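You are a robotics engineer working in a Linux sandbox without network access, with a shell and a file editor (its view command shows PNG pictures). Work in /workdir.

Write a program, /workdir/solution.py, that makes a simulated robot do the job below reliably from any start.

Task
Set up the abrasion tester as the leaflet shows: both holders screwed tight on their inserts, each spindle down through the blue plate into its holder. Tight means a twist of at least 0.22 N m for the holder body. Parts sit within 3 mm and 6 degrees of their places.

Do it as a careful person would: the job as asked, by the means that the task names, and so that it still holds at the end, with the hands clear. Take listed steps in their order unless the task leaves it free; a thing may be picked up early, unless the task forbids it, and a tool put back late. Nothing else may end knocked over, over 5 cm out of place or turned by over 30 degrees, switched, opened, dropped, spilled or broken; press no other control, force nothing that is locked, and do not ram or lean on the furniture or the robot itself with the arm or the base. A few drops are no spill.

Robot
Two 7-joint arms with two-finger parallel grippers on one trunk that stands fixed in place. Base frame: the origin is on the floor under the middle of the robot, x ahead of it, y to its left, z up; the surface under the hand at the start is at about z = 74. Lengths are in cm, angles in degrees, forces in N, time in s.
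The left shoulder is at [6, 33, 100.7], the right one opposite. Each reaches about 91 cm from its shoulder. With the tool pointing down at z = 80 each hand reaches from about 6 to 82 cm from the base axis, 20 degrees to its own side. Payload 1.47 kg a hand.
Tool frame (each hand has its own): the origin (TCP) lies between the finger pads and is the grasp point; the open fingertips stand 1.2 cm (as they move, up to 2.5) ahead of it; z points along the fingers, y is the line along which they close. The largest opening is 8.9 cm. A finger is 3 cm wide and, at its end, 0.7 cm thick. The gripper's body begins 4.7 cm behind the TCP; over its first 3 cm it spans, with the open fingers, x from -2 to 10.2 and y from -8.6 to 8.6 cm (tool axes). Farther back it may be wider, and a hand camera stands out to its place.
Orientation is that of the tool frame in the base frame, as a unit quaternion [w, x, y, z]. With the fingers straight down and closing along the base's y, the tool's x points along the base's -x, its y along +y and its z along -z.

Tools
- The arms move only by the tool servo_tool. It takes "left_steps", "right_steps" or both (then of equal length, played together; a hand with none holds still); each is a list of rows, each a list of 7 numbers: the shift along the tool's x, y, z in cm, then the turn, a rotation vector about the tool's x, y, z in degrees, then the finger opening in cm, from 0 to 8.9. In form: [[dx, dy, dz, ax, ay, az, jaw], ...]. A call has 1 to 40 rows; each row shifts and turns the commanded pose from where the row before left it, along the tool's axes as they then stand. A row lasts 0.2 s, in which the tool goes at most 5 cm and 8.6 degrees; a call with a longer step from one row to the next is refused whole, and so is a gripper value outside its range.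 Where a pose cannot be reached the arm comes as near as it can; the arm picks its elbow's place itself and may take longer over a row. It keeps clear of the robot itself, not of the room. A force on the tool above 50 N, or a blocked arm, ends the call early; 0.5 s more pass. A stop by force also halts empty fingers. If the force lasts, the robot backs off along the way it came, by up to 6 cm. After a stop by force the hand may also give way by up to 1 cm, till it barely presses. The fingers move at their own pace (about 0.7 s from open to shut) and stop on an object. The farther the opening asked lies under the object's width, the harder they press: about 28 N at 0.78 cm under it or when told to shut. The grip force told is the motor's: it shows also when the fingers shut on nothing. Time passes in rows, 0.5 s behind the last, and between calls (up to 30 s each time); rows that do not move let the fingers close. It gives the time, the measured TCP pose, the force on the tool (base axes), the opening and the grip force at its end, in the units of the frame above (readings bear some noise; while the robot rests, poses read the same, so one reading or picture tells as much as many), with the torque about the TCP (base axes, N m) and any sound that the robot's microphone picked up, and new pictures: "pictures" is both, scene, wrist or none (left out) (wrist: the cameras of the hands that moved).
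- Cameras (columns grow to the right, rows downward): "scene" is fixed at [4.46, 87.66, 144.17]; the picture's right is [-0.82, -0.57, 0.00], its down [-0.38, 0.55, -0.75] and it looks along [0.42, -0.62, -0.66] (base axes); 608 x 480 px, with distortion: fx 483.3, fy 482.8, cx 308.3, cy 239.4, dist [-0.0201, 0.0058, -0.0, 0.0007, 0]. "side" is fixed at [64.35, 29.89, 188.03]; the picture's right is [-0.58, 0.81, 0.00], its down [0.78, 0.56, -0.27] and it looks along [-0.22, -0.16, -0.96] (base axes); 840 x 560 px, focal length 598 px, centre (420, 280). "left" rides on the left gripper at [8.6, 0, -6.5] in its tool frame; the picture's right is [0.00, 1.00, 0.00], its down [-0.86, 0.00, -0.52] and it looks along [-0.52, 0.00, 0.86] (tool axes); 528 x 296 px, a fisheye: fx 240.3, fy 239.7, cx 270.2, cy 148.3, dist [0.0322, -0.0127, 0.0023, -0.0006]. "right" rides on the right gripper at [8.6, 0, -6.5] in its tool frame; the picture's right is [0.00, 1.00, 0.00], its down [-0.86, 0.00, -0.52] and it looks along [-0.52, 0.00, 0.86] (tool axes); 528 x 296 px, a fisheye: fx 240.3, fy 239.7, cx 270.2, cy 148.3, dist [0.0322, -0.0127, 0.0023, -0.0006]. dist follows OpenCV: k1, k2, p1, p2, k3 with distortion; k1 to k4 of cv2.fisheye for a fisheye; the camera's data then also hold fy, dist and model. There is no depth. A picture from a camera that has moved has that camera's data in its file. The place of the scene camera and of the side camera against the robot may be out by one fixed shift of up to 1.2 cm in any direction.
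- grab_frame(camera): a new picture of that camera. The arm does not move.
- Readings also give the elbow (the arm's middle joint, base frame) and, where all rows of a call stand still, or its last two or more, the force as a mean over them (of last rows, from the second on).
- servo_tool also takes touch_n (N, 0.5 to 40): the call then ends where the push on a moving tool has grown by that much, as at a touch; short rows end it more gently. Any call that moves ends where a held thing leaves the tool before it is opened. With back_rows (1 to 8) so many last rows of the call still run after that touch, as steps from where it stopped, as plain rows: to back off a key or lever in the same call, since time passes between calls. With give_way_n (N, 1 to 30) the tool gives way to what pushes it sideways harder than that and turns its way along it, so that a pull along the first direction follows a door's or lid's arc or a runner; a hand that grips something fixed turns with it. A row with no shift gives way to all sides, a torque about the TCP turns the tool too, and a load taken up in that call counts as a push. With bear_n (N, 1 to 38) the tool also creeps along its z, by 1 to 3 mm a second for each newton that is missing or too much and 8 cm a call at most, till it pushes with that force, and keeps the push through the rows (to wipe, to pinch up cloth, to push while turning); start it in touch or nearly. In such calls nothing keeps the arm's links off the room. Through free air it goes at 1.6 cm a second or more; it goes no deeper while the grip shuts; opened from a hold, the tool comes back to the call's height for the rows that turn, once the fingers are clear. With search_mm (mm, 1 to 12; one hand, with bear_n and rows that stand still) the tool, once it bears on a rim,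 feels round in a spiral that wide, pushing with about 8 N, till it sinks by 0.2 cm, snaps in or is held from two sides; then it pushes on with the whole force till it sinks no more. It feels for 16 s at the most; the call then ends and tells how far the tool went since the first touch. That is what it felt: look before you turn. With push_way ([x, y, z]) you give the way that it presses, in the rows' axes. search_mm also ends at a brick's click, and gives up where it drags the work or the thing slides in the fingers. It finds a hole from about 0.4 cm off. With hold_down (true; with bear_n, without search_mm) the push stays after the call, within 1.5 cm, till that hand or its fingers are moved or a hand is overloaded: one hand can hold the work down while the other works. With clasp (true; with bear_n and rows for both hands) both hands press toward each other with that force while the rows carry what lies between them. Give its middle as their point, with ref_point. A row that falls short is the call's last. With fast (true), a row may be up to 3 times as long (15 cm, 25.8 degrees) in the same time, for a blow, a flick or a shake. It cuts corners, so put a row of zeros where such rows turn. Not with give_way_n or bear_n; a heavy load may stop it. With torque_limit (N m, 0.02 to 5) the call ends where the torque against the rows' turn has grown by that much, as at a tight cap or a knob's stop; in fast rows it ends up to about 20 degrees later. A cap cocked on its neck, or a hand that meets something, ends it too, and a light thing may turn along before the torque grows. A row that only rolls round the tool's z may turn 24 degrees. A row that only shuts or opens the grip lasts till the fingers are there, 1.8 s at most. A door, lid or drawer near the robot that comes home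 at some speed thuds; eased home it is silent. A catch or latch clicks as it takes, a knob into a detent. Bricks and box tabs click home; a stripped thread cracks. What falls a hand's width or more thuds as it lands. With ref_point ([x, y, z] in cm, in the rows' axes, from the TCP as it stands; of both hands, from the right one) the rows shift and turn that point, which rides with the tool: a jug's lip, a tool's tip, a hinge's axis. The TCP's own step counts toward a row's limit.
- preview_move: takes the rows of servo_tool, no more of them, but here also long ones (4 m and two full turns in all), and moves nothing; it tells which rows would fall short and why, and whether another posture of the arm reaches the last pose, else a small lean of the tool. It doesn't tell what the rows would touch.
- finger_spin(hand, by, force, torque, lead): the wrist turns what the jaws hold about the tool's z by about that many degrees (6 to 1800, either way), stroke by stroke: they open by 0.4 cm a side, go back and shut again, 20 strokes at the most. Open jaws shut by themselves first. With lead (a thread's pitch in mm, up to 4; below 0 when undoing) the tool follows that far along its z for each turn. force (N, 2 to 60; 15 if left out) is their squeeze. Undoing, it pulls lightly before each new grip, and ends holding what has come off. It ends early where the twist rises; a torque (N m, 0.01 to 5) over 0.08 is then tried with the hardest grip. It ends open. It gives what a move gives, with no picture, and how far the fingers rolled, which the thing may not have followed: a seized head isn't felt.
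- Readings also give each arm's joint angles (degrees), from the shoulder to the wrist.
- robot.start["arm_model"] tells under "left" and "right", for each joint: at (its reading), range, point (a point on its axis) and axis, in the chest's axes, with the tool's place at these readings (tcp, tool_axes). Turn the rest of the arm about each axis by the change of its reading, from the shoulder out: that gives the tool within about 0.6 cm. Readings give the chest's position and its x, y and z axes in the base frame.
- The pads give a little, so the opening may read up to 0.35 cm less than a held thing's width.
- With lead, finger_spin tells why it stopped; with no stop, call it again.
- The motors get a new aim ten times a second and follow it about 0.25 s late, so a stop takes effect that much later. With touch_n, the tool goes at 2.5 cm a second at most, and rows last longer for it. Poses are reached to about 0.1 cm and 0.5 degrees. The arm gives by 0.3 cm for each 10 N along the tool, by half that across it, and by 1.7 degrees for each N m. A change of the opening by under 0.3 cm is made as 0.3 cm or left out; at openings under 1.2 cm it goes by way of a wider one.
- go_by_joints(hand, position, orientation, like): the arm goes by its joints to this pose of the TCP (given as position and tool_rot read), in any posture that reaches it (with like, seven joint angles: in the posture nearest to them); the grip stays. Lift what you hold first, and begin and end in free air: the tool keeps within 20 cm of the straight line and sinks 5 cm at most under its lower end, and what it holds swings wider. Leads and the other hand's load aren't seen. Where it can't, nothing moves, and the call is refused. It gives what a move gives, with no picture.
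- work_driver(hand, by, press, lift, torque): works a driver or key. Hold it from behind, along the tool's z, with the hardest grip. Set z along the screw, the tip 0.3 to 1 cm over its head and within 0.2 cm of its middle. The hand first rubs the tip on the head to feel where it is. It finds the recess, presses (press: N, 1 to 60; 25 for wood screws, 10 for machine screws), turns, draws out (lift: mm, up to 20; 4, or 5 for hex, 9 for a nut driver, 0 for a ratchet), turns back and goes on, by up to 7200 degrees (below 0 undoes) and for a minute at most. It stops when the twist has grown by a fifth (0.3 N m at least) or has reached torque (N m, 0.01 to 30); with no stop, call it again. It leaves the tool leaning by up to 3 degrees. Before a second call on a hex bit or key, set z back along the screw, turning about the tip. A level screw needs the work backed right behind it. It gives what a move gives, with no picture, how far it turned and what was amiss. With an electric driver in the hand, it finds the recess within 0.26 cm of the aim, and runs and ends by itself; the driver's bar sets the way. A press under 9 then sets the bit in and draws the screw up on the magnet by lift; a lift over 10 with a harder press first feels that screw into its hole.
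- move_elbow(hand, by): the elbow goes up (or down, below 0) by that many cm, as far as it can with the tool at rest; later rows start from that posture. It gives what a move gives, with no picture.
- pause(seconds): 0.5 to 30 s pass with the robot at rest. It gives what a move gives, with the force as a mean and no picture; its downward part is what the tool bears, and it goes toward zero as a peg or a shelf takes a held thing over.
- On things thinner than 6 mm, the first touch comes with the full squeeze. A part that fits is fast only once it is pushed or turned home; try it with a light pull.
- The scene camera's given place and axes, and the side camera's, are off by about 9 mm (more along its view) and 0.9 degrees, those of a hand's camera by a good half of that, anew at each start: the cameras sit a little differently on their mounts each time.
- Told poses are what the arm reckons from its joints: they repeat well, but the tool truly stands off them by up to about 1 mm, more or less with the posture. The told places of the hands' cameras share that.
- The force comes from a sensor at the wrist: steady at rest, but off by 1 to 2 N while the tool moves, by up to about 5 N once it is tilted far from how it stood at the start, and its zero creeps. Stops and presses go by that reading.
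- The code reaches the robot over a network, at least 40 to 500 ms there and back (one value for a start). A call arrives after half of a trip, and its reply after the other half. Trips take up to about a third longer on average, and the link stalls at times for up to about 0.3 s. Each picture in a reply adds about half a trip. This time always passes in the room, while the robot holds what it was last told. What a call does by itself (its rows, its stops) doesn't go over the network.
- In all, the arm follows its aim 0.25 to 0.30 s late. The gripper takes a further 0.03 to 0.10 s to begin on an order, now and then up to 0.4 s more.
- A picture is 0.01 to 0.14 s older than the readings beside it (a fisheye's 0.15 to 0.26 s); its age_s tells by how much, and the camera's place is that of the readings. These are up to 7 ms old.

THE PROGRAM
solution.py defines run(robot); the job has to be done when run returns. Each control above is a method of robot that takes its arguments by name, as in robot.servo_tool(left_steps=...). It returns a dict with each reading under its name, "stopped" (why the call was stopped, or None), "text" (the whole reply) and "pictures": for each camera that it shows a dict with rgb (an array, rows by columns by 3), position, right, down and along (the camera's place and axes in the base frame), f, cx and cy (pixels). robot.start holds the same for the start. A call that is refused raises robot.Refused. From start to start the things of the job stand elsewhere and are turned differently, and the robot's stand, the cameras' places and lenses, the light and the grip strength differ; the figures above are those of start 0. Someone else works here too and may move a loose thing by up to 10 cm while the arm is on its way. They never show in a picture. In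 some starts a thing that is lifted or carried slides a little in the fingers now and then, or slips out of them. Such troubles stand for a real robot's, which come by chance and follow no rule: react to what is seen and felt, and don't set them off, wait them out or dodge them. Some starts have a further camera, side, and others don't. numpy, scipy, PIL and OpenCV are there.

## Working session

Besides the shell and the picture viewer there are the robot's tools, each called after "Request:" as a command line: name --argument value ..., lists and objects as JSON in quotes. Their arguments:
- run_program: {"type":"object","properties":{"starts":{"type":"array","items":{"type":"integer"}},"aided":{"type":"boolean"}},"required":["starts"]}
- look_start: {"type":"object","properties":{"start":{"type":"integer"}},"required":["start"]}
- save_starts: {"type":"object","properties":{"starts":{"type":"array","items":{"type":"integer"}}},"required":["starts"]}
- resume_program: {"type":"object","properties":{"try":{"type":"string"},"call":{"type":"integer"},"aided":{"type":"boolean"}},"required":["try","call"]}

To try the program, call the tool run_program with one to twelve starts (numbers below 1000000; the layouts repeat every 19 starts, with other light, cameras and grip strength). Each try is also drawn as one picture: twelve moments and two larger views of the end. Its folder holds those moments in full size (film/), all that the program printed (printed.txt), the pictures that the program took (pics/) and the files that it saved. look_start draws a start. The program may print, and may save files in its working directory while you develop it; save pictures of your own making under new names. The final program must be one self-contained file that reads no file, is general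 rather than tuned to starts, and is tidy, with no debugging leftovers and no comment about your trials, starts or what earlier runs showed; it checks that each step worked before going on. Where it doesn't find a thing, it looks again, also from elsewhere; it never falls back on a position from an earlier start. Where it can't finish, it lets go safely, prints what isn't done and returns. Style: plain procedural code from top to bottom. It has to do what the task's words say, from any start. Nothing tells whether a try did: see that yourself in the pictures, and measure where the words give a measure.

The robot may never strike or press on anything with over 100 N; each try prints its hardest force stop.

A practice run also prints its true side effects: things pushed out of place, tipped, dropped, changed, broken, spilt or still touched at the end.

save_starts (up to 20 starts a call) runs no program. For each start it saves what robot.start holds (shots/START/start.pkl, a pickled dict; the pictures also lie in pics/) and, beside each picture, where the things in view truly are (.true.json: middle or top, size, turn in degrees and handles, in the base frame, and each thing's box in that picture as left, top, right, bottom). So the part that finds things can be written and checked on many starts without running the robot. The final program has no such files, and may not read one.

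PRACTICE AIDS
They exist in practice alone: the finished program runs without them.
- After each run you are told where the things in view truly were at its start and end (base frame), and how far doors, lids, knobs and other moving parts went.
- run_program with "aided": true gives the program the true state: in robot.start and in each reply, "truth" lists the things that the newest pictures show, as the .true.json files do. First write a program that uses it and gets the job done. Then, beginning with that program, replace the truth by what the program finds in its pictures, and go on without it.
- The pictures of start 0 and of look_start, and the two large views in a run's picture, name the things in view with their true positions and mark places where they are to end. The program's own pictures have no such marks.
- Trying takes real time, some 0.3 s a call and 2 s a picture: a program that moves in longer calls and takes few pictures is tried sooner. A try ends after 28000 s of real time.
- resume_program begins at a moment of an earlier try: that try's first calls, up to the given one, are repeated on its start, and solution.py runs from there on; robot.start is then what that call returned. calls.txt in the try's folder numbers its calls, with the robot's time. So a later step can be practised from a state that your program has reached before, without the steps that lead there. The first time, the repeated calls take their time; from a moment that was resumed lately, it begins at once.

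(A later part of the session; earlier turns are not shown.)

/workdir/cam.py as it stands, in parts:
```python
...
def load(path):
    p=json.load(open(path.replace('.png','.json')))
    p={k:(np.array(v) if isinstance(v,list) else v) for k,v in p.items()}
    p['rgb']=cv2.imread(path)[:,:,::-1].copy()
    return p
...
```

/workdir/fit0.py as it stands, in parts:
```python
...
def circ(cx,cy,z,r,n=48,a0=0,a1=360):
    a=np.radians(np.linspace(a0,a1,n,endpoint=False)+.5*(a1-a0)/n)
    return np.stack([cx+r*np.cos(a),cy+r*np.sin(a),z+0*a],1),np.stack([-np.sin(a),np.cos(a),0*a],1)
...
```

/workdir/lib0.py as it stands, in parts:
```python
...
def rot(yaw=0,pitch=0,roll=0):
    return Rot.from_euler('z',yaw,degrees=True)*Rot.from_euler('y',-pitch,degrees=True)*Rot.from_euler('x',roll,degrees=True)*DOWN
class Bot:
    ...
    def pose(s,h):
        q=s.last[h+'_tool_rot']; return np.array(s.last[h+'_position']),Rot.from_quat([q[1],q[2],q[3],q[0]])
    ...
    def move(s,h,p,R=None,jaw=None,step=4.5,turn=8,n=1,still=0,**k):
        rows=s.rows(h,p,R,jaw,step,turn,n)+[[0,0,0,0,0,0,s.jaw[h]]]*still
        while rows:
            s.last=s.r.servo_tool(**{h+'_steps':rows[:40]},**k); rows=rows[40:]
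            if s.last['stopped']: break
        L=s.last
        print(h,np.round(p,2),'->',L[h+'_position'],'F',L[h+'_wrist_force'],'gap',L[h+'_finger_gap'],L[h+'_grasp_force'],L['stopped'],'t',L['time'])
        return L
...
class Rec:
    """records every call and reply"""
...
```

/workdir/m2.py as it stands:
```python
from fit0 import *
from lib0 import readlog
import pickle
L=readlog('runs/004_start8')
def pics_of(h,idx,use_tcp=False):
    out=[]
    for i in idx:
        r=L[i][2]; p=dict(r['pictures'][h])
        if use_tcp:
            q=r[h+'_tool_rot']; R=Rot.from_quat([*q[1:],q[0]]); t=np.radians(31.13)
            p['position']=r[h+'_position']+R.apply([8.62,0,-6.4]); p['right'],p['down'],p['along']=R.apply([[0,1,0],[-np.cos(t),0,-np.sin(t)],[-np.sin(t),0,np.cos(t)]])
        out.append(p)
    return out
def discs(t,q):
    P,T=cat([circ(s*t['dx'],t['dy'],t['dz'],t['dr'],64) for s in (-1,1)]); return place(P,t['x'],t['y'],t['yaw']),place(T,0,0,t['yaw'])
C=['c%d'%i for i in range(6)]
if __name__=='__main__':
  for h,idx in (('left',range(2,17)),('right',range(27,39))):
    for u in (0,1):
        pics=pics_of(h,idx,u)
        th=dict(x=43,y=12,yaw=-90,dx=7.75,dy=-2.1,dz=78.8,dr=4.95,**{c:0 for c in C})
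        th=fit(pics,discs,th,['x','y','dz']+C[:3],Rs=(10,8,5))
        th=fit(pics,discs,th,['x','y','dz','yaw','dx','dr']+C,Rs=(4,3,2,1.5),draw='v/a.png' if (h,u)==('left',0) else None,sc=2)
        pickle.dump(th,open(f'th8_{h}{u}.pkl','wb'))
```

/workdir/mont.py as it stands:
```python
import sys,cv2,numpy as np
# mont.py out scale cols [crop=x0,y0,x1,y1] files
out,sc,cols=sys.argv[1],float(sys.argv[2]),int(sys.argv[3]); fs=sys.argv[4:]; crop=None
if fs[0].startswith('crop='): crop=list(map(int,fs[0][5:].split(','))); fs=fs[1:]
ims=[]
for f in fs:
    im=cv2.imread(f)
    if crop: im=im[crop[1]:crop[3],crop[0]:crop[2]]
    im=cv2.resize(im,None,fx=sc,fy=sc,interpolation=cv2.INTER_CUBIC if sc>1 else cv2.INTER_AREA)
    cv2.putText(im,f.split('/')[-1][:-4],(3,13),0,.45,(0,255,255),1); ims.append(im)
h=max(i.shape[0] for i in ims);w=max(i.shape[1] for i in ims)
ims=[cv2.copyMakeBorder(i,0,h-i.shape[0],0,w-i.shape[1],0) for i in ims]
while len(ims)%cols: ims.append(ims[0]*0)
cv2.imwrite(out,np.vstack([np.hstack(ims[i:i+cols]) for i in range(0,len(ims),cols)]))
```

View /workdir/v/a.png

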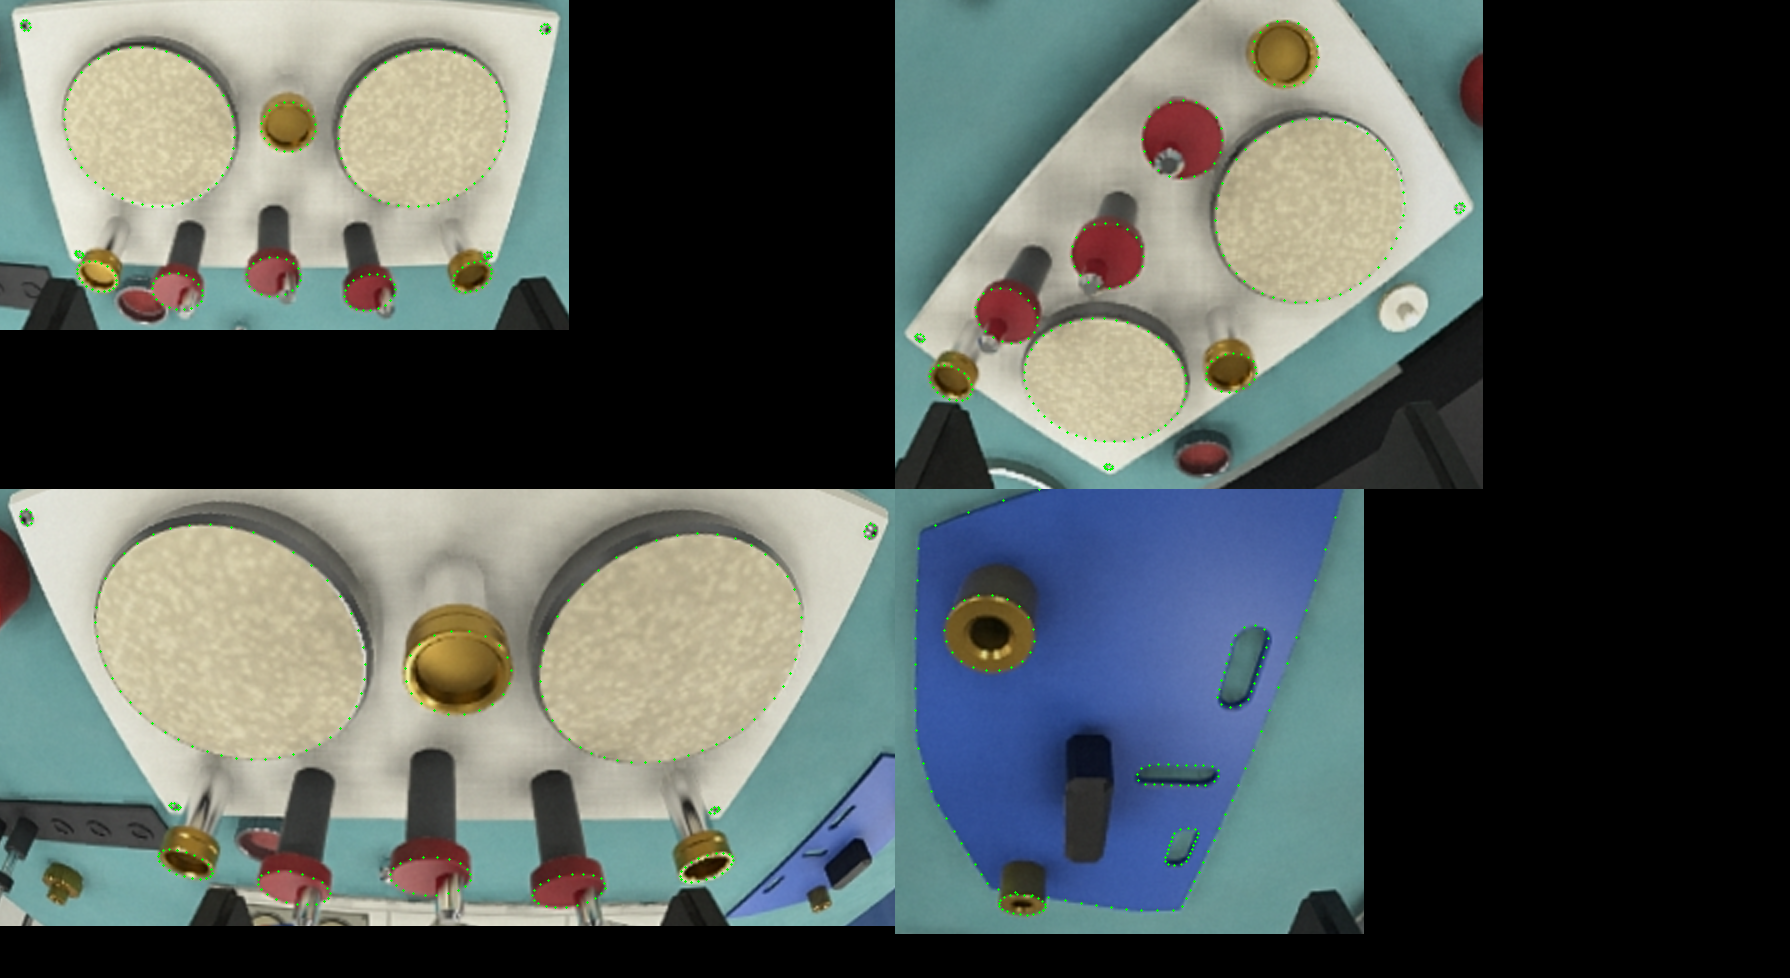

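```bash
cd /workdir; cat >> lib0.py <<'E'
def tip(g): return 1.2+5.5*(np.sqrt(1-((g/2-.9)/5.5)**2)-.7643)
def brief(T,names):
    for t in T or []:
        if any(n in t['name'] for n in names): print('     ',t['name'],t['centre'],t['yaw'],t['tilt'],t['foot_top_z'])
E
cat > solution.py <<'E'
import sys,os
sys.path.insert(0,'/workdir')
from lib0 import *
def run(robot):
    b=Bot(Rec(robot))
    def th(n): return [t['centre'] for t in b.r.grab_frame(camera='side')['truth'] if n in t['name']]
    def show(*n): brief(b.r.grab_frame(camera='side')['truth'],n)
    b.move('right',[30,-15,95],rot(-90,25))
    D=np.array([40.9,19.8]); E=np.array([40.9,4.2])
    for k,(T,yaw) in enumerate(((E,135),(D,45))):
        c=[t for t in th('ring') if t[2]<76][0]
        b.move('left',[c[0],c[1],92],rot(yaw),jaw=7.5)
        b.move('left',[c[0],c[1],80],rot(yaw),still=2)
        b.move('left',[c[0],c[1],75.4-.6+tip(8.35)],rot(yaw),step=1,still=2)
        b.move('left',b.pose('left')[0],rot(yaw),jaw=8.9,still=5,pictures='wrist')
        b.move('left',[c[0],c[1],90],rot(yaw),still=4,pictures='wrist'); show('ring')
        b.move('left',[*T,90],rot(yaw),still=2)
        b.move('left',[*T,82.3],rot(yaw),step=2,still=3,pictures='wrist'); show('ring')
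        b.move('left',[*T,79.5],rot(yaw),step=.2,touch_n=4,pictures='wrist'); show('ring')
        b.move('left',b.pose('left')[0]+[0,0,.4],rot(yaw),jaw=7.5,still=4)
        b.move('left',[*T,92],rot(yaw),pictures='wrist'); show('ring')
    b.move('left',[35,45,95],rot(0))
E
```

```text
(no output)
```

Request:
run_program --starts '[8]' --aided true

```text
start 8: the program ran to its end; ended at 60 s after 32 calls; force stops 0; side effects: none; picture: runs/005_start8/film.png
truly, at the start (base frame, cm): abrasion tester base middle [43.0, 12.0, 79.4], turned -90.0 degrees; guide plate middle [62.2, 48.9, 75.6], turned 179.0 degrees; steel ball middle [62.0, 8.2, 74.9], turned 44.0 degrees; steel ball middle [27.6, -17.0, 74.9], turned -174.0 degrees; steel ball middle [46.7, -20.9, 74.9], turned -89.0 degrees; clamp ring middle [35.1, 41.0, 74.7], turned 85.0 degrees; specimen cup middle [28.3, 22.7, 74.7], turned 94.0 degrees; pressing insert middle [28.6, 3.4, 74.9], turned -34.0 degrees; spindle middle [58.5, -23.2, 79.4], turned -90.0 degrees; loading weight middle [37.2, -9.9, 75.3], turned -66.0 degrees; clamp ring middle [37.3, 60.0, 74.7], turned 152.0 degrees; specimen cup middle [58.7, 0.2, 74.7], turned 129.0 degrees; pressing insert middle [40.4, -21.8, 74.9], turned 93.0 degrees; spindle middle [58.5, -27.8, 79.4], turned -90.0 degrees; loading weight middle [33.6, -17.9, 75.3], turned 170.0 degrees; holder body middle [48.1, -29.6, 75.6], turned -24.0 degrees
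truly, at the end (base frame, cm): abrasion tester base middle [43.0, 12.0, 79.4], turned -90.0 degrees; guide plate middle [62.2, 48.9, 75.6], turned 179.0 degrees; steel ball middle [62.0, 8.2, 74.9], turned 44.0 degrees; steel ball middle [27.6, -17.0, 74.9], turned -174.0 degrees; steel ball middle [46.7, -20.9, 74.9], turned -89.0 degrees; clamp ring middle [35.0, 41.0, 74.7], turned 84.0 degrees; specimen cup middle [28.3, 22.7, 74.7], turned 94.0 degrees; pressing insert middle [28.6, 3.4, 74.9], turned -34.0 degrees; spindle middle [58.5, -23.2, 79.4], turned -90.0 degrees; loading weight middle [37.2, -9.9, 75.3], turned -66.0 degrees; clamp ring middle [37.3, 60.0, 74.7], turned 152.0 degrees; specimen cup middle [58.7, 0.2, 74.7], turned 129.0 degrees; pressing insert middle [40.4, -21.8, 74.9], turned 93.0 degrees; spindle middle [58.5, -27.8, 79.4], turned -90.0 degrees; loading weight middle [33.6, -17.9, 75.3], turned 170.0 degrees; holder body middle [48.1, -29.6, 75.6], turned -24.0 degrees
 0.2] gap 8.88 0.1 None t 19.6
left [40.9  4.2 82.3] -> [40.91, 4.22, 82.31] F [0.0, 0.2, -0.1] gap 8.88 0.0 None t 21.8
      clamp ring [35.1, 41.0, 74.7] 84.0 0 [74.0, 75.4]
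      clamp ring [37.3, 60.0, 74.7] 152.0 0 [74.0, 75.4]
left [40.9  4.2 79.5] -> [40.94, 4.19, 80.02] F [-0.2, 0.0, 0.7] gap 8.88 0.1 stopped in row 14 (left hand): the force on the tool changed by as much as was asked; the commanded pose now lies on the row's line, as far along as the tool got t 26.0
      clamp ring [35.1, 41.0, 74.7] 84.0 0 [74.0, 75.4]
      clamp ring [37.3, 60.0, 74.7] 152.0 0 [74.0, 75.4]
left [40.94  4.19 80.42] -> [40.96, 4.24, 80.5] F [0.4, -0.2, 2.9] gap 7.51 0.8 None t 28.3
left [40.9  4.2 92. ] -> [40.9, 4.15, 91.89] F [0.2, -0.1, 0.1] gap 7.48 0.1 None t 30.5
      clamp ring [35.1, 41.0, 74.7] 84.0 0 [74.0, 75.4]
      clamp ring [37.3, 60.0, 74.7] 152.0 0 [74.0, 75.4]
left [35.1 41.  92. ] -> [35.11, 41.01, 92.05] F [0.0, 0.0, -0.4] gap 7.48 0.0 None t 34.6
left [35.1 41.  80. ] -> [35.16, 41.07, 80.09] F [0.2, -0.2, -0.1] gap 7.48 0.1 None t 36.4
left [35.1  41.   76.21] -> [35.14, 41.02, 76.08] F [-0.1, -0.1, 0.1] gap 7.48 0.0 None t 39.2
left [35.14 41.02 76.08] -> [35.13, 41.03, 76.09] F [-0.2, -0.2, 0.4] gap 8.83 0.0 None t 41.2
left [35.1 41.  90. ] -> [35.04, 40.97, 89.99] F [0.0, -0.1, -0.2] gap 8.88 0.1 None t 43.8
      clamp ring [35.0, 41.0, 74.7] 84.0 0 [74.0, 75.4]
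      clamp ring [37.3, 60.0, 74.7] 152.0 0 [74.0, 75.4]
left [40.9 19.8 90. ] -> [40.9, 19.78, 90.0] F [0.2, 0.0, -0.3] gap 8.88 0.1 None t 46.5
left [40.9 19.8 82.3] -> [40.85, 19.86, 82.39] F [0.1, 0.1, -0.2] gap 8.88 0.1 None t 48.7
      clamp ring [35.0, 41.0, 74.7] 84.0 0 [74.0, 75.4]
      clamp ring [37.3, 60.0, 74.7] 152.0 0 [74.0, 75.4]
left [40.9 19.8 79.5] -> [40.9, 19.79, 80.03] F [-0.1, 0.5, 0.7] gap 8.88 0.0 stopped in row 14 (left hand): the force on the tool changed by as much as was asked; the commanded pose now lies on the row's line, as far along as the tool got t 52.9
      clamp ring [35.0, 41.0, 74.7] 84.0 0 [74.0, 75.4]
      clamp ring [37.3, 60.0, 74.7] 152.0 0 [74.0, 75.4]
left [40.9  19.79 80.43] -> [40.98, 19.74, 80.53] F [-0.1, -1.4, 2.3] gap 7.51 0.3 None t 55.3
left [40.9 19.8 92. ] -> [40.81, 19.82, 91.9] F [0.3, 0.0, 0.0] gap 7.48 0.0 None t 56.7
      clamp ring [35.0, 41.0, 74.7] 84.0 0 [74.0, 75.4]
      clamp ring [37.3, 60.0, 74.7] 152.0 0 [74.0, 75.4]
left [35 45 95] -> [35.14, 44.9, 95.14] F [0.5, 0.3, -0.3] gap 7.48 0.2 None t 60.0
```

```bash
cd /workdir; head -12 runs/005_start8/printed.txt | cut -c1-150; python3 mont.py v/a.png 1.5 2 $(ls runs/005_start8/pics/*left.png | sed -n '2p;5p')
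```

```text
right [ 30 -15  95] -> [29.96, -14.97, 95.0] F [-0.5, -0.2, 0.1] gap 8.88 0.1 None t 3.1
left [35.1 41.  92. ] -> [34.97, 41.0, 92.01] F [0.3, -0.1, 0.1] gap 7.48 0.2 None t 7.7
left [35.1 41.  80. ] -> [35.12, 41.05, 80.04] F [0.2, 0.0, -0.1] gap 7.48 0.1 None t 9.5
left [35.1  41.   76.21] -> [35.13, 40.95, 76.13] F [-0.3, 0.2, 0.1] gap 7.48 0.0 None t 11.5
left [35.13 40.95 76.13] -> [35.22, 41.02, 76.16] F [-0.1, -0.3, 0.7] gap 8.83 0.0 None t 13.6
left [35.1 41.  90. ] -> [35.01, 40.99, 89.96] F [0.2, 0.0, 0.1] gap 8.88 0.1 None t 16.1
      clamp ring [35.1, 41.0, 74.7] 84.0 0 [74.0, 75.4]
      clamp ring [37.3, 60.0, 74.7] 152.0 0 [74.0, 75.4]
left [40.9  4.2 90. ] -> [40.73, 4.15, 90.2] F [0.0, 0.2, 0.2] gap 8.88 0.1 None t 19.6
left [40.9  4.2 82.3] -> [40.91, 4.22, 82.31] F [0.0, 0.2, -0.1] gap 8.88 0.0 None t 21.8
      clamp ring [35.1, 41.0, 74.7] 84.0 0 [74.0, 75.4]
      clamp ring [37.3, 60.0, 74.7] 152.0 0 [74.0, 75.4]
```

View /workdir/v/a.png

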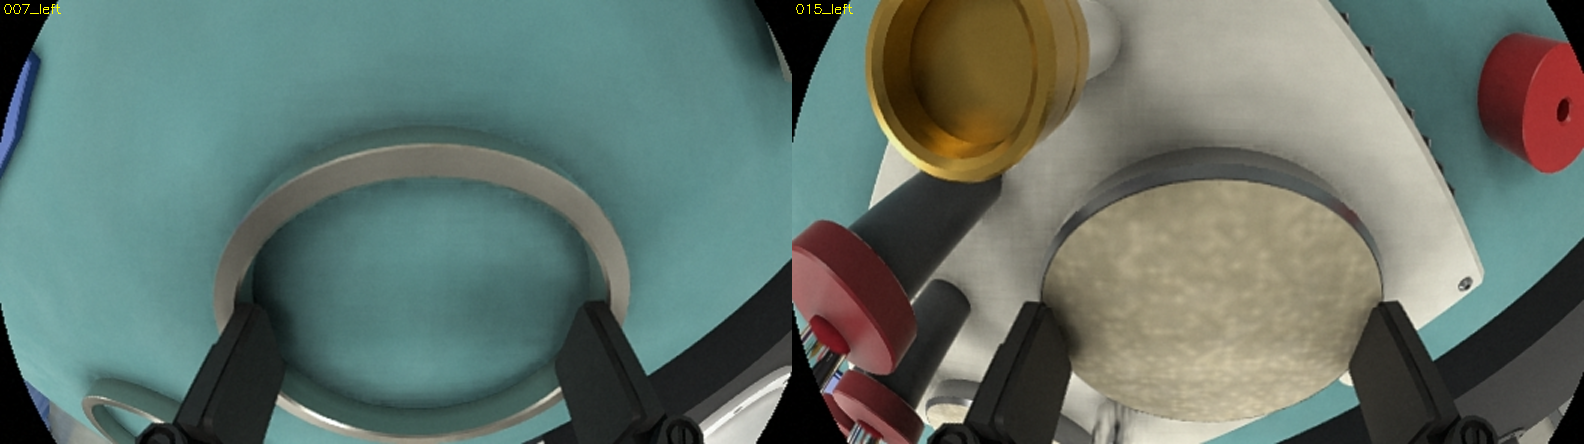

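```bash
cd /workdir; cat > m5.py <<'E'
from m4 import *
import glob
th=pickle.load(open('th8.pkl','rb'))
F=sorted(glob.glob('runs/005_start8/pics/*left.png'))
def ring(t,q): return cat([circ(t['qx'],t['qy'],t['qz'],t['q1']),circ(t['qx'],t['qy'],t['qz'],t['q2'])])
th.update(qx=35.1,qy=41,qz=75.4,q1=5.3,q2=6)
fit([load(F[i]) for i in (1,2,6,7)],ring,th,'qx qy qz q1 q2'.split(),Rs=(5,3,2))
def disc(t,q):
    a=np.degrees(np.arctan2(q['position'][1]-t['qy'],q['position'][0]-t['qx']))
    return cat([circ(t['qx'],t['qy'],78.8,t['q1']),circ(t['qx'],t['qy'],t['qz'],t['q2'],24,a-70,a+70),circ(t['qx'],t['qy'],t['qz2'],t['q2'],24,a-40,a+40)])
th.update(qx=41,qy=4.2,qz=78.55,qz2=77.4,q1=5,q2=5.25)
t=fit([load(F[i]) for i in (3,4,5)],disc,th,'qx qy qz qz2 q1 q2'.split(),Rs=(5,3,2),draw='v/a.png',sc=2)
E
python3 m5.py
cat > solution.py <<'E'
import sys,os
sys.path.insert(0,'/workdir')
from lib0 import *
def run(robot):
    b=Bot(Rec(robot))
    def th(n): return [t['centre'] for t in b.r.grab_frame(camera='side')['truth'] if n in t['name']]
    def show(*n): brief(b.r.grab_frame(camera='side')['truth'],n); print('      T',b.last['left_torque'],b.last.get('left_mean force'))
    b.move('right',[30,-15,95],rot(-90,25))
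    D=np.array([40.9,19.8]); E=np.array([40.9,4.2])
    for k,(T,yaw,sg) in enumerate(((E,90,1),(D,20,1))):
        c=np.array([t for t in th('ring') if t[2]<76][0][:2]); o=rot(yaw).apply([0,sg,0])[:2]
        c=c+o*5.55; T=T+o*5.55
        b.move('left',[c[0],c[1],92],rot(yaw),jaw=2.5)
        b.move('left',[c[0],c[1],80],rot(yaw),still=2)
        b.move('left',[c[0],c[1],75.4-.6+tip(.9)],rot(yaw),step=1,still=2)
        b.move('left',b.pose('left')[0],rot(yaw),jaw=0,still=5,pictures='wrist')
        b.move('left',[c[0],c[1],90],rot(yaw),step=2,still=4,pictures='wrist'); show('ring')
        b.move('left',[*T,90],rot(yaw),still=2)
        b.move('left',[*T,83.3],rot(yaw),step=2,still=3,pictures='wrist'); show('ring')
        b.move('left',[*T,80.5],rot(yaw),step=.2,touch_n=4,pictures='wrist'); show('ring')
        b.move('left',b.pose('left')[0]+[0,0,.1],rot(yaw),jaw=2,still=4)
        b.move('left',[*T,92],rot(yaw),pictures='wrist'); show('ring')
    b.move('left',[35,45,95],rot(0))
E
```

```text
med 0.248 257 {'qx': 35.056, 'qy': 41.025, 'qz': 75.243, 'q1': 5.279, 'q2': 6.0}
med 0.241 236 {'qx': 40.902, 'qy': 4.251, 'qz': 78.442, 'qz2': 77.34, 'q1': 4.974, 'q2': 5.206}
```

Request:
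run_program --starts '[8]' --aided true

```text
start 8: the program ran to its end; ended at 57 s after 32 calls; force stops 0; side effects: none; picture: runs/006_start8/film.png
truly, at the start (base frame, cm): abrasion tester base middle [43.0, 12.0, 79.4], turned -90.0 degrees; guide plate middle [62.2, 48.9, 75.6], turned 179.0 degrees; steel ball middle [62.0, 8.2, 74.9], turned 44.0 degrees; steel ball middle [27.6, -17.0, 74.9], turned -174.0 degrees; steel ball middle [46.7, -20.9, 74.9], turned -89.0 degrees; clamp ring middle [35.1, 41.0, 74.7], turned 85.0 degrees; specimen cup middle [28.3, 22.7, 74.7], turned 94.0 degrees; pressing insert middle [28.6, 3.4, 74.9], turned -34.0 degrees; spindle middle [58.5, -23.2, 79.4], turned -90.0 degrees; loading weight middle [37.2, -9.9, 75.3], turned -66.0 degrees; clamp ring middle [37.3, 60.0, 74.7], turned 152.0 degrees; specimen cup middle [58.7, 0.2, 74.7], turned 129.0 degrees; pressing insert middle [40.4, -21.8, 74.9], turned 93.0 degrees; spindle middle [58.5, -27.8, 79.4], turned -90.0 degrees; loading weight middle [33.6, -17.9, 75.3], turned 170.0 degrees; holder body middle [48.1, -29.6, 75.6], turned -24.0 degrees
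truly, at the end (base frame, cm): abrasion tester base middle [43.0, 12.0, 79.4], turned -90.0 degrees; guide plate middle [62.2, 48.9, 75.6], turned 179.0 degrees; steel ball middle [62.0, 8.2, 74.9], turned 44.0 degrees; steel ball middle [27.6, -17.0, 74.9], turned -174.0 degrees; steel ball middle [46.7, -20.9, 74.9], turned -89.0 degrees; clamp ring middle [41.0, 4.2, 78.1], turned 85.0 degrees; specimen cup middle [28.3, 22.7, 74.7], turned 94.0 degrees; pressing insert middle [28.6, 3.4, 74.9], turned -34.0 degrees; spindle middle [58.5, -23.2, 79.4], turned -90.0 degrees; loading weight middle [37.2, -9.9, 75.3], turned -66.0 degrees; clamp ring middle [41.0, 19.9, 78.1], turned 152.0 degrees; specimen cup middle [58.7, 0.2, 74.7], turned 129.0 degrees; pressing insert middle [40.4, -21.8, 74.9], turned 93.0 degrees; spindle middle [58.5, -27.8, 79.4], turned -90.0 degrees; loading weight middle [33.6, -17.9, 75.3], turned 170.0 degrees; holder body middle [48.1, -29.6, 75.6], turned -24.0 degrees
0.5 ] -> [35.44, 4.21, 82.18] F [2.9, 0.0, -2.9] gap 0.92 21.5 stopped in row 8 (left hand): the force on the tool changed by as much as was asked; the commanded pose now lies on the row's line, as far along as the tool got t 24.1
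      clamp ring [41.0, 4.2, 79.3] 85.0 4 [78.0, 80.5]
      clamp ring [37.3, 60.0, 74.7] 152.0 0 [74.0, 75.4]
      T [0.01, 0.07, 0.02] None
left [35.44  4.21 82.28] -> [35.31, 4.25, 82.26] F [0.2, -0.2, 0.3] gap 1.99 0.1 None t 26.4
left [35.35  4.2  92.  ] -> [35.38, 4.11, 92.04] F [0.2, 0.0, 0.2] gap 1.99 0.0 None t 27.8
      clamp ring [41.0, 4.2, 78.1] 85.0 0 [77.4, 78.8]
      clamp ring [37.3, 60.0, 74.7] 152.0 0 [74.0, 75.4]
      T [0.0, 0.03, 0.0] None
left [35.4  65.22 92.  ] -> [35.45, 65.21, 92.14] F [0.7, -0.5, 0.2] gap 2.48 0.0 None t 32.3
left [35.4  65.22 80.  ] -> [35.34, 65.23, 79.98] F [-0.1, -0.3, 0.2] gap 2.48 0.0 None t 34.1
left [35.4  65.22 77.28] -> [35.45, 65.24, 77.3] F [-0.1, 0.0, 0.0] gap 2.48 0.0 None t 35.9
left [35.45 65.24 77.3 ] -> [35.44, 65.24, 77.3] F [-0.4, -0.2, 0.1] gap 0.92 21.9 None t 37.9
left [35.4  65.22 90.  ] -> [35.33, 65.24, 89.92] F [0.2, 0.4, -2.9] gap 0.96 22.1 None t 41.1
      clamp ring [41.0, 4.2, 78.1] 85.0 0 [77.4, 78.8]
      clamp ring [37.2, 60.1, 86.8] 153.0 6 [85.2, 88.3]
      T [0.08, 0.07, -0.01] [-0.12, 0.06, -2.79]
left [39.   25.02 90.  ] -> [38.94, 24.97, 90.27] F [0.1, 0.1, -3.0] gap 0.96 22.1 None t 44.6
left [39.   25.02 83.3 ] -> [39.02, 25.07, 83.3] F [0.2, -0.1, -2.7] gap 0.96 21.9 None t 46.8
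      clamp ring [41.0, 4.2, 78.1] 85.0 0 [77.4, 78.8]
      clamp ring [40.9, 19.9, 80.1] 153.0 6 [78.5, 81.8]
      T [0.16, 0.08, -0.01] [0.36, -0.09, -3.02]
left [39.   25.02 80.5 ] -> [39.08, 25.02, 81.34] F [1.4, -1.3, -2.4] gap 0.92 22.1 stopped in row 12 (left hand): the force on the tool changed by as much as was asked; the commanded pose now lies on the row's line, as far along as the tool got t 50.5
      clamp ring [41.0, 4.2, 78.1] 85.0 0 [77.4, 78.8]
      clamp ring [41.0, 19.8, 78.5] 152.0 3 [77.4, 79.6]
      T [0.06, -0.02, 0.03] None
left [39.08 25.02 81.44] -> [39.06, 25.11, 81.46] F [0.4, -0.1, -0.1] gap 1.99 0.0 None t 52.9
left [39.   25.02 92.  ] -> [38.9, 24.88, 92.03] F [-0.1, -0.4, 0.0] gap 1.99 0.1 None t 54.5
      clamp ring [41.0, 4.2, 78.1] 85.0 0 [77.4, 78.8]
      clamp ring [41.0, 19.9, 78.1] 152.0 0 [77.4, 78.8]
      T [0.07, -0.03, 0.0] None
left [35 45 95] -> [35.0, 45.0, 94.92] F [0.2, -0.3, 0.1] gap 1.99 0.0 None t 56.8
```

```bash
cd /workdir; cat > solution.py <<'E'
import sys,os
sys.path.insert(0,'/workdir')
from lib0 import *
def run(robot):
    b=Bot(Rec(robot)); h='right'
    def th(n): return [t['centre'] for t in b.r.grab_frame(camera='side')['truth'] if n in t['name']]
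    def show(*n): brief(b.r.grab_frame(camera='left')['truth'],n); print('      T',b.last[h+'_torque'],b.last.get(h+'_mean force'))
    E=np.array([40.95,4.22])
    b.move('right',[35,-15,95],rot(-30))
    b.move('left',[38,30,97],rot(0))
    b.move('left',[36,20,97],rot(0))
    b.move('left',[33,22,88],rot(0,0,-35))
    for name,w,zt,zp,yaw in (('cup',4.8,74.25,78.8+.25,-30),('insert',1.1,74.9,79.9,-30),('body',2,75.9,81.3,-30)):
        c=min([t for t in th(name) if t[2]<76],key=lambda t:t[1])
        b.move(h,[c[0],c[1],92],rot(yaw),jaw=w+2.5)
        b.move(h,[c[0],c[1],82],rot(yaw),still=2,pictures='wrist')
        b.move(h,[c[0],c[1],zt+tip(w)],rot(yaw),step=1,still=2,pictures='wrist')
        b.move(h,b.pose(h)[0],rot(yaw),jaw=max(0,w-1),still=5,pictures='wrist')
        b.move(h,[c[0],c[1],92],rot(yaw),step=2,still=4,pictures='wrist')
        b.move(h,[*E,92],rot(yaw),still=2);show(name)
        b.move(h,[*E,zp+tip(w)+2],rot(yaw),step=2,still=3,pictures='wrist'); show(name)
        b.move(h,[*E,zp+tip(w)-1],rot(yaw),step=.2,touch_n=3,pictures='wrist'); show(name)
        if name=='body': break
        b.move(h,b.pose(h)[0],rot(yaw),jaw=w+1,still=4)
        b.move(h,[*E,92],rot(yaw),pictures='wrist'); show(name)
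E
```

```text
(no output)
```

Request:
resume_program --try "runs/006_start8" --call 32 --aided true

```text
start 8: the program ran to its end; ended at 138 s after 46 calls; force stops 0; side effects: abr body0 is still touched; picture: runs/007_start8/film.png
truly, at the start (base frame, cm): abrasion tester base middle [43.0, 12.0, 79.4], turned -90.0 degrees; guide plate middle [62.2, 48.9, 75.6], turned 179.0 degrees; steel ball middle [62.0, 8.2, 74.9], turned 44.0 degrees; steel ball middle [27.6, -17.0, 74.9], turned -174.0 degrees; steel ball middle [46.7, -20.9, 74.9], turned -89.0 degrees; clamp ring middle [35.1, 41.0, 74.7], turned 85.0 degrees; specimen cup middle [28.3, 22.7, 74.7], turned 94.0 degrees; pressing insert middle [28.6, 3.4, 74.9], turned -34.0 degrees; spindle middle [58.5, -23.2, 79.4], turned -90.0 degrees; loading weight middle [37.2, -9.9, 75.3], turned -66.0 degrees; clamp ring middle [37.3, 60.0, 74.7], turned 152.0 degrees; specimen cup middle [58.7, 0.2, 74.7], turned 129.0 degrees; pressing insert middle [40.4, -21.8, 74.9], turned 93.0 degrees; spindle middle [58.5, -27.8, 79.4], turned -90.0 degrees; loading weight middle [33.6, -17.9, 75.3], turned 170.0 degrees; holder body middle [48.1, -29.6, 75.6], turned -24.0 degrees
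truly, at the end (base frame, cm): abrasion tester base middle [43.0, 12.0, 79.4], turned -90.0 degrees; guide plate middle [62.2, 48.9, 75.6], turned 179.0 degrees; steel ball middle [62.0, 8.2, 74.9], turned 44.0 degrees; steel ball middle [27.6, -17.0, 74.9], turned -174.0 degrees; steel ball middle [46.7, -20.9, 74.9], turned -89.0 degrees; clamp ring middle [41.0, 4.2, 78.1], turned 85.0 degrees; specimen cup middle [28.3, 22.7, 74.7], turned 94.0 degrees; pressing insert middle [28.6, 3.4, 74.9], turned -34.0 degrees; spindle middle [58.5, -23.2, 79.4], turned -90.0 degrees; loading weight middle [37.2, -9.9, 75.3], turned -66.0 degrees; clamp ring middle [41.0, 19.9, 78.1], turned 152.0 degrees; specimen cup middle [40.9, 4.4, 79.5], turned 130.0 degrees; pressing insert middle [40.9, 4.3, 80.0], turned 93.0 degrees; spindle middle [58.5, -27.8, 79.4], turned -90.0 degrees; loading weight middle [33.6, -17.9, 75.3], turned 170.0 degrees; holder body middle [40.9, 4.4, 81.5], turned -25.0 degrees
4.22 92.  ] -> [40.84, 4.29, 92.01] F [-0.1, 0.5, -0.4] gap 1.2 22.2 None t 106.3
      pressing insert [28.6, 3.4, 74.9] -34.0 0 [74.0, 75.9]
      pressing insert [40.9, 4.3, 89.6] 93.0 1 [88.6, 90.6]
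      T [-0.06, 0.0, 0.0] [-0.05, 0.97, -0.35]
right [40.95  4.22 84.39] -> [41.07, 4.13, 84.45] F [0.0, 0.4, -0.2] gap 1.2 22.0 None t 108.9
      pressing insert [28.6, 3.4, 74.9] -34.0 0 [74.0, 75.9]
      pressing insert [41.1, 4.2, 82.1] 93.0 0 [81.1, 83.0]
      T [-0.06, 0.01, 0.0] [0.15, 0.57, -0.4]
right [40.95  4.22 81.39] -> [40.97, 4.27, 82.46] F [0.0, 0.4, 0.3] gap 1.2 21.6 stopped in row 13 (right hand): the force on the tool changed by as much as was asked; the commanded pose now lies on the row's line, as far along as the tool got t 112.6
      pressing insert [28.6, 3.4, 74.9] -34.0 0 [74.0, 75.9]
      pressing insert [41.0, 4.3, 80.1] 92.0 0 [79.1, 81.0]
      T [-0.06, -0.04, 0.0] None
right [40.97  4.27 82.46] -> [41.0, 4.28, 82.54] F [0.1, 0.4, 1.9] gap 2.11 0.1 None t 115.0
right [40.95  4.22 92.  ] -> [40.87, 4.12, 91.91] F [-0.1, 0.6, -0.3] gap 2.11 0.1 None t 116.4
      pressing insert [28.6, 3.4, 74.9] -34.0 0 [74.0, 75.9]
      pressing insert [40.9, 4.3, 80.0] 93.0 0 [79.1, 81.0]
      T [-0.07, -0.01, 0.0] None
right [ 48.1 -29.6  92. ] -> [48.12, -29.6, 92.08] F [-0.3, 0.2, 0.2] gap 4.51 0.1 None t 119.7
right [ 48.1 -29.6  82. ] -> [48.17, -29.54, 82.0] F [-0.2, 0.5, 0.1] gap 4.51 0.1 None t 121.5
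right [ 48.1 -29.6  78.4] -> [48.04, -29.68, 78.35] F [-0.4, 0.4, -0.2] gap 4.51 0.0 None t 123.6
right [ 48.04 -29.68  78.35] -> [48.13, -29.61, 78.45] F [-0.3, 0.7, 0.0] gap 2.21 21.7 None t 125.7
right [ 48.1 -29.6  92. ] -> [48.15, -29.69, 91.99] F [0.0, 0.4, -1.3] gap 2.21 21.7 None t 128.9
right [40.95  4.22 92.  ] -> [40.98, 4.22, 91.94] F [-0.4, 0.4, -1.6] gap 2.21 21.6 None t 131.8
      holder body [41.0, 4.3, 89.1] -24.0 0 [87.5, 90.8]
      T [-0.05, -0.05, 0.0] [-0.4, 0.86, -1.41]
right [40.95  4.22 85.8 ] -> [40.93, 4.26, 85.8] F [-0.3, 0.5, -1.2] gap 2.21 21.5 None t 134.4
      holder body [40.9, 4.3, 83.0] -25.0 0 [81.3, 84.6]
      T [-0.08, -0.03, -0.01] [-0.12, 0.58, -1.45]
right [40.95  4.22 82.8 ] -> [40.93, 4.28, 84.33] F [0.3, 0.6, 0.0] gap 2.21 21.6 stopped in row 10 (right hand): the force on the tool changed by as much as was asked; the commanded pose now lies on the row's line, as far along as the tool got t 137.6
      holder body [40.9, 4.4, 81.5] -25.0 0 [79.9, 83.2]
      T [-0.04, -0.01, 0.01] None
```

```bash
cd /workdir; head -24 runs/007_start8/printed.txt | cut -c1-150 | grep -v "28.3, 22.7"; ls runs/007_start8/pics/*.png | wc -l; python3 mont.py v/a.png 1.8 4 crop=150,100,390,296 $(ls runs/007_start8/pics/*right.png | tail -20 | sed -n '2p;4p;5p;7p;9p;11p;12p;14p;16p;18p;19p;20p'); python3 mont.py v/b.png 2 2 crop=50,0,450,230 $(ls runs/007_start8/pics/*left.png | tail -2)
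```

```text
right [ 35 -15  95] -> [34.98, -14.95, 95.03] F [-0.3, 0.6, -0.1] gap 8.88 0.1 None t 59.4
left [38 30 97] -> [37.93, 30.02, 97.03] F [0.0, 0.3, 0.0] gap 1.99 0.1 None t 61.8
left [36 20 97] -> [35.93, 20.06, 97.07] F [0.1, -0.2, -0.2] gap 1.99 0.1 None t 63.2
left [33 22 88] -> [33.0, 21.92, 87.96] F [0.3, 0.1, 0.1] gap 1.99 0.1 None t 65.8
right [58.7  0.2 92. ] -> [58.76, 0.2, 91.78] F [-0.2, 0.3, 0.2] gap 7.28 0.1 None t 68.4
right [58.7  0.2 82. ] -> [58.65, 0.26, 82.03] F [-0.2, 0.4, 0.2] gap 7.28 0.1 None t 70.2
right [58.7   0.2  76.54] -> [58.71, 0.17, 76.52] F [-0.3, 0.4, 0.0] gap 7.28 0.1 None t 72.8
right [58.71  0.17 76.52] -> [58.71, 0.19, 76.56] F [0.2, 0.9, 0.4] gap 4.8 20.6 None t 75.0
right [58.7  0.2 92. ] -> [58.69, 0.17, 91.97] F [0.0, 0.2, -1.1] gap 4.8 20.9 None t 78.3
right [40.95  4.22 92.  ] -> [40.91, 4.18, 91.99] F [-0.1, 0.2, -1.1] gap 4.8 20.6 None t 80.7
      specimen cup [41.0, 4.2, 90.1] 129.0 0 [89.4, 90.9]
      T [-0.03, 0.01, 0.0] [-0.62, 0.34, -1.02]
right [40.95  4.22 83.34] -> [40.98, 4.22, 83.39] F [-0.4, 0.4, -0.8] gap 4.8 20.6 None t 83.4
      specimen cup [41.0, 4.3, 81.5] 129.0 0 [80.8, 82.2]
      T [-0.05, -0.05, 0.0] [-0.29, 0.55, -1.17]
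right [40.95  4.22 80.34] -> [41.02, 4.21, 81.38] F [0.2, 0.6, -0.3] gap 4.8 20.3 stopped in row 13 (right hand): the force on the tool changed by as 
      specimen cup [41.1, 4.3, 79.5] 129.0 0 [78.8, 80.2]
      T [-0.05, 0.0, -0.01] None
right [41.02  4.21 81.38] -> [41.02, 4.2, 81.38] F [-0.3, 0.3, -0.2] gap 5.83 0.1 None t 89.7
right [40.95  4.22 92.  ] -> [40.85, 4.21, 91.99] F [-0.6, 0.0, -0.4] gap 5.83 0.1 None t 91.1
34
```

View /workdir/v/a.png

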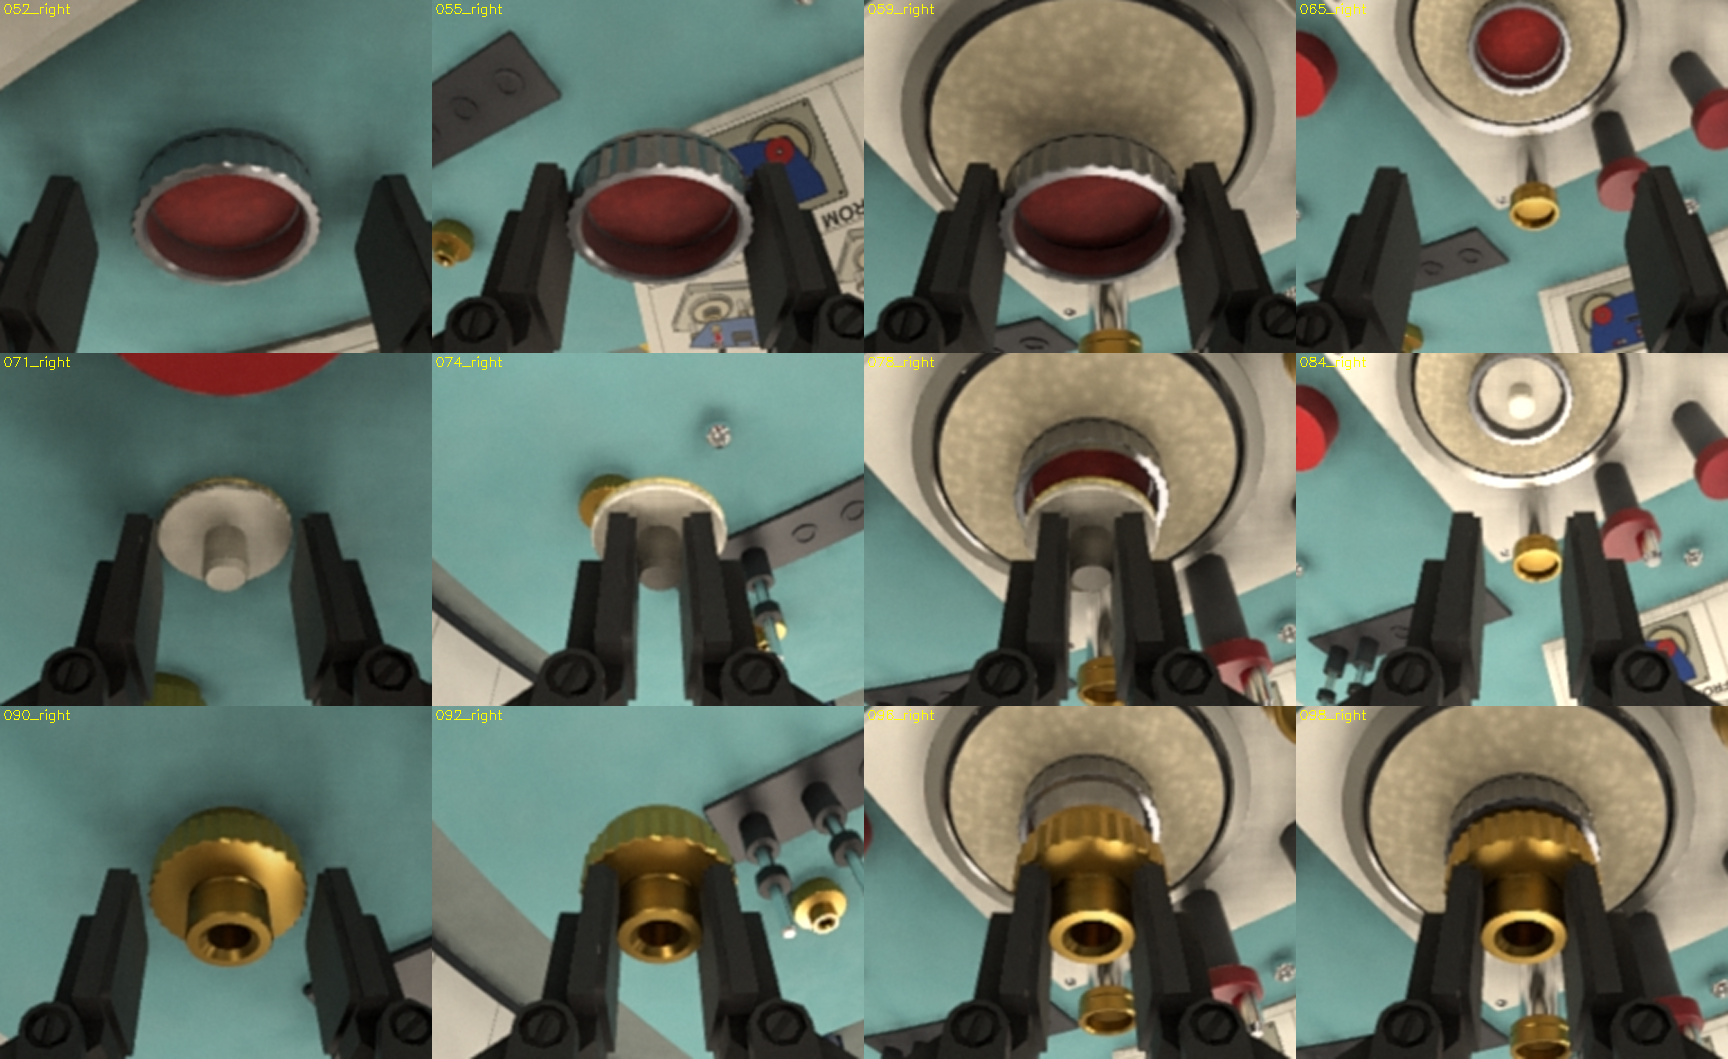

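View /workdir/v/b.png

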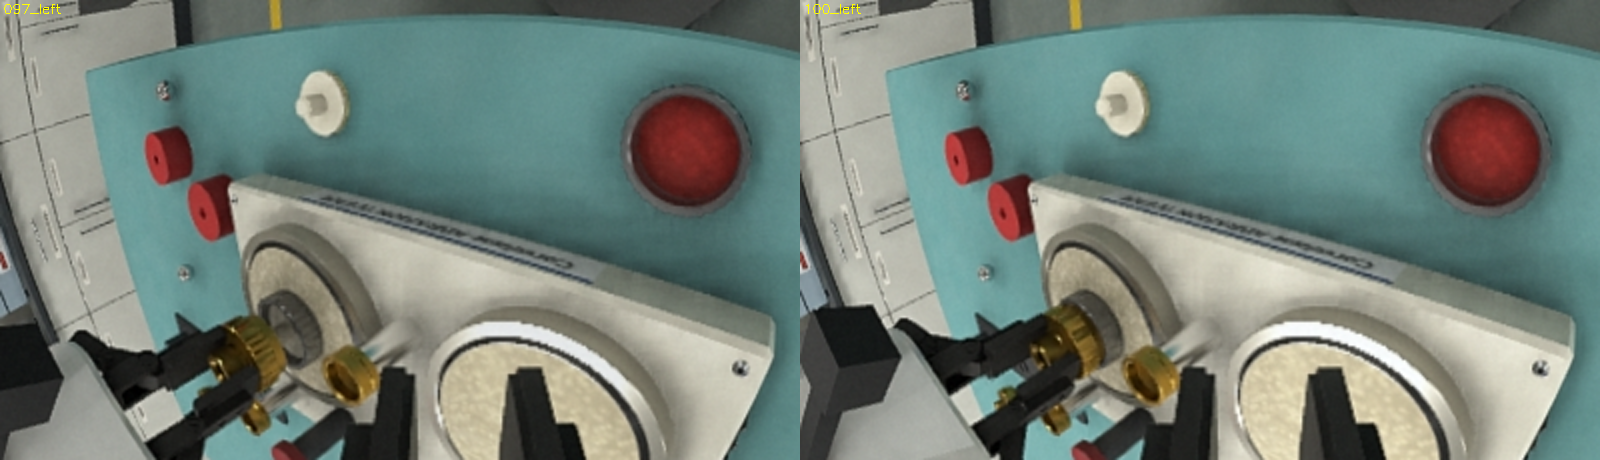

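```bash
cd /workdir; cat > solution.py <<'E'
import sys,os
sys.path.insert(0,'/workdir')
from lib0 import *
def run(robot):
    b=Bot(Rec(robot)); h='right'
    def show(*n):
        T=b.r.grab_frame(camera='left')['truth']; L=b.last
        print([(t['name'][-4:],t['centre'],t['yaw'],t['tilt'],t['foot_top_z']) for t in T if any(a in t['name'] for a in n) and t['centre'][2]>78])
        print('    ',L[h+'_position'],L[h+'_wrist_force'],L[h+'_torque'],L[h+'_finger_gap'],L['stopped'],L['time'])
    for F in (5,5,10,10,20,20,20,30):
        b.last=b.r.servo_tool(right_steps=[[0,0,0,0,0,0,1]]*3+[[0,0,0,0,0,8,1]]*5,bear_n=F,torque_limit=.35)
        show('cup','body','insert')
    print(b.last['text'])
E
```

```text
(no output)
```

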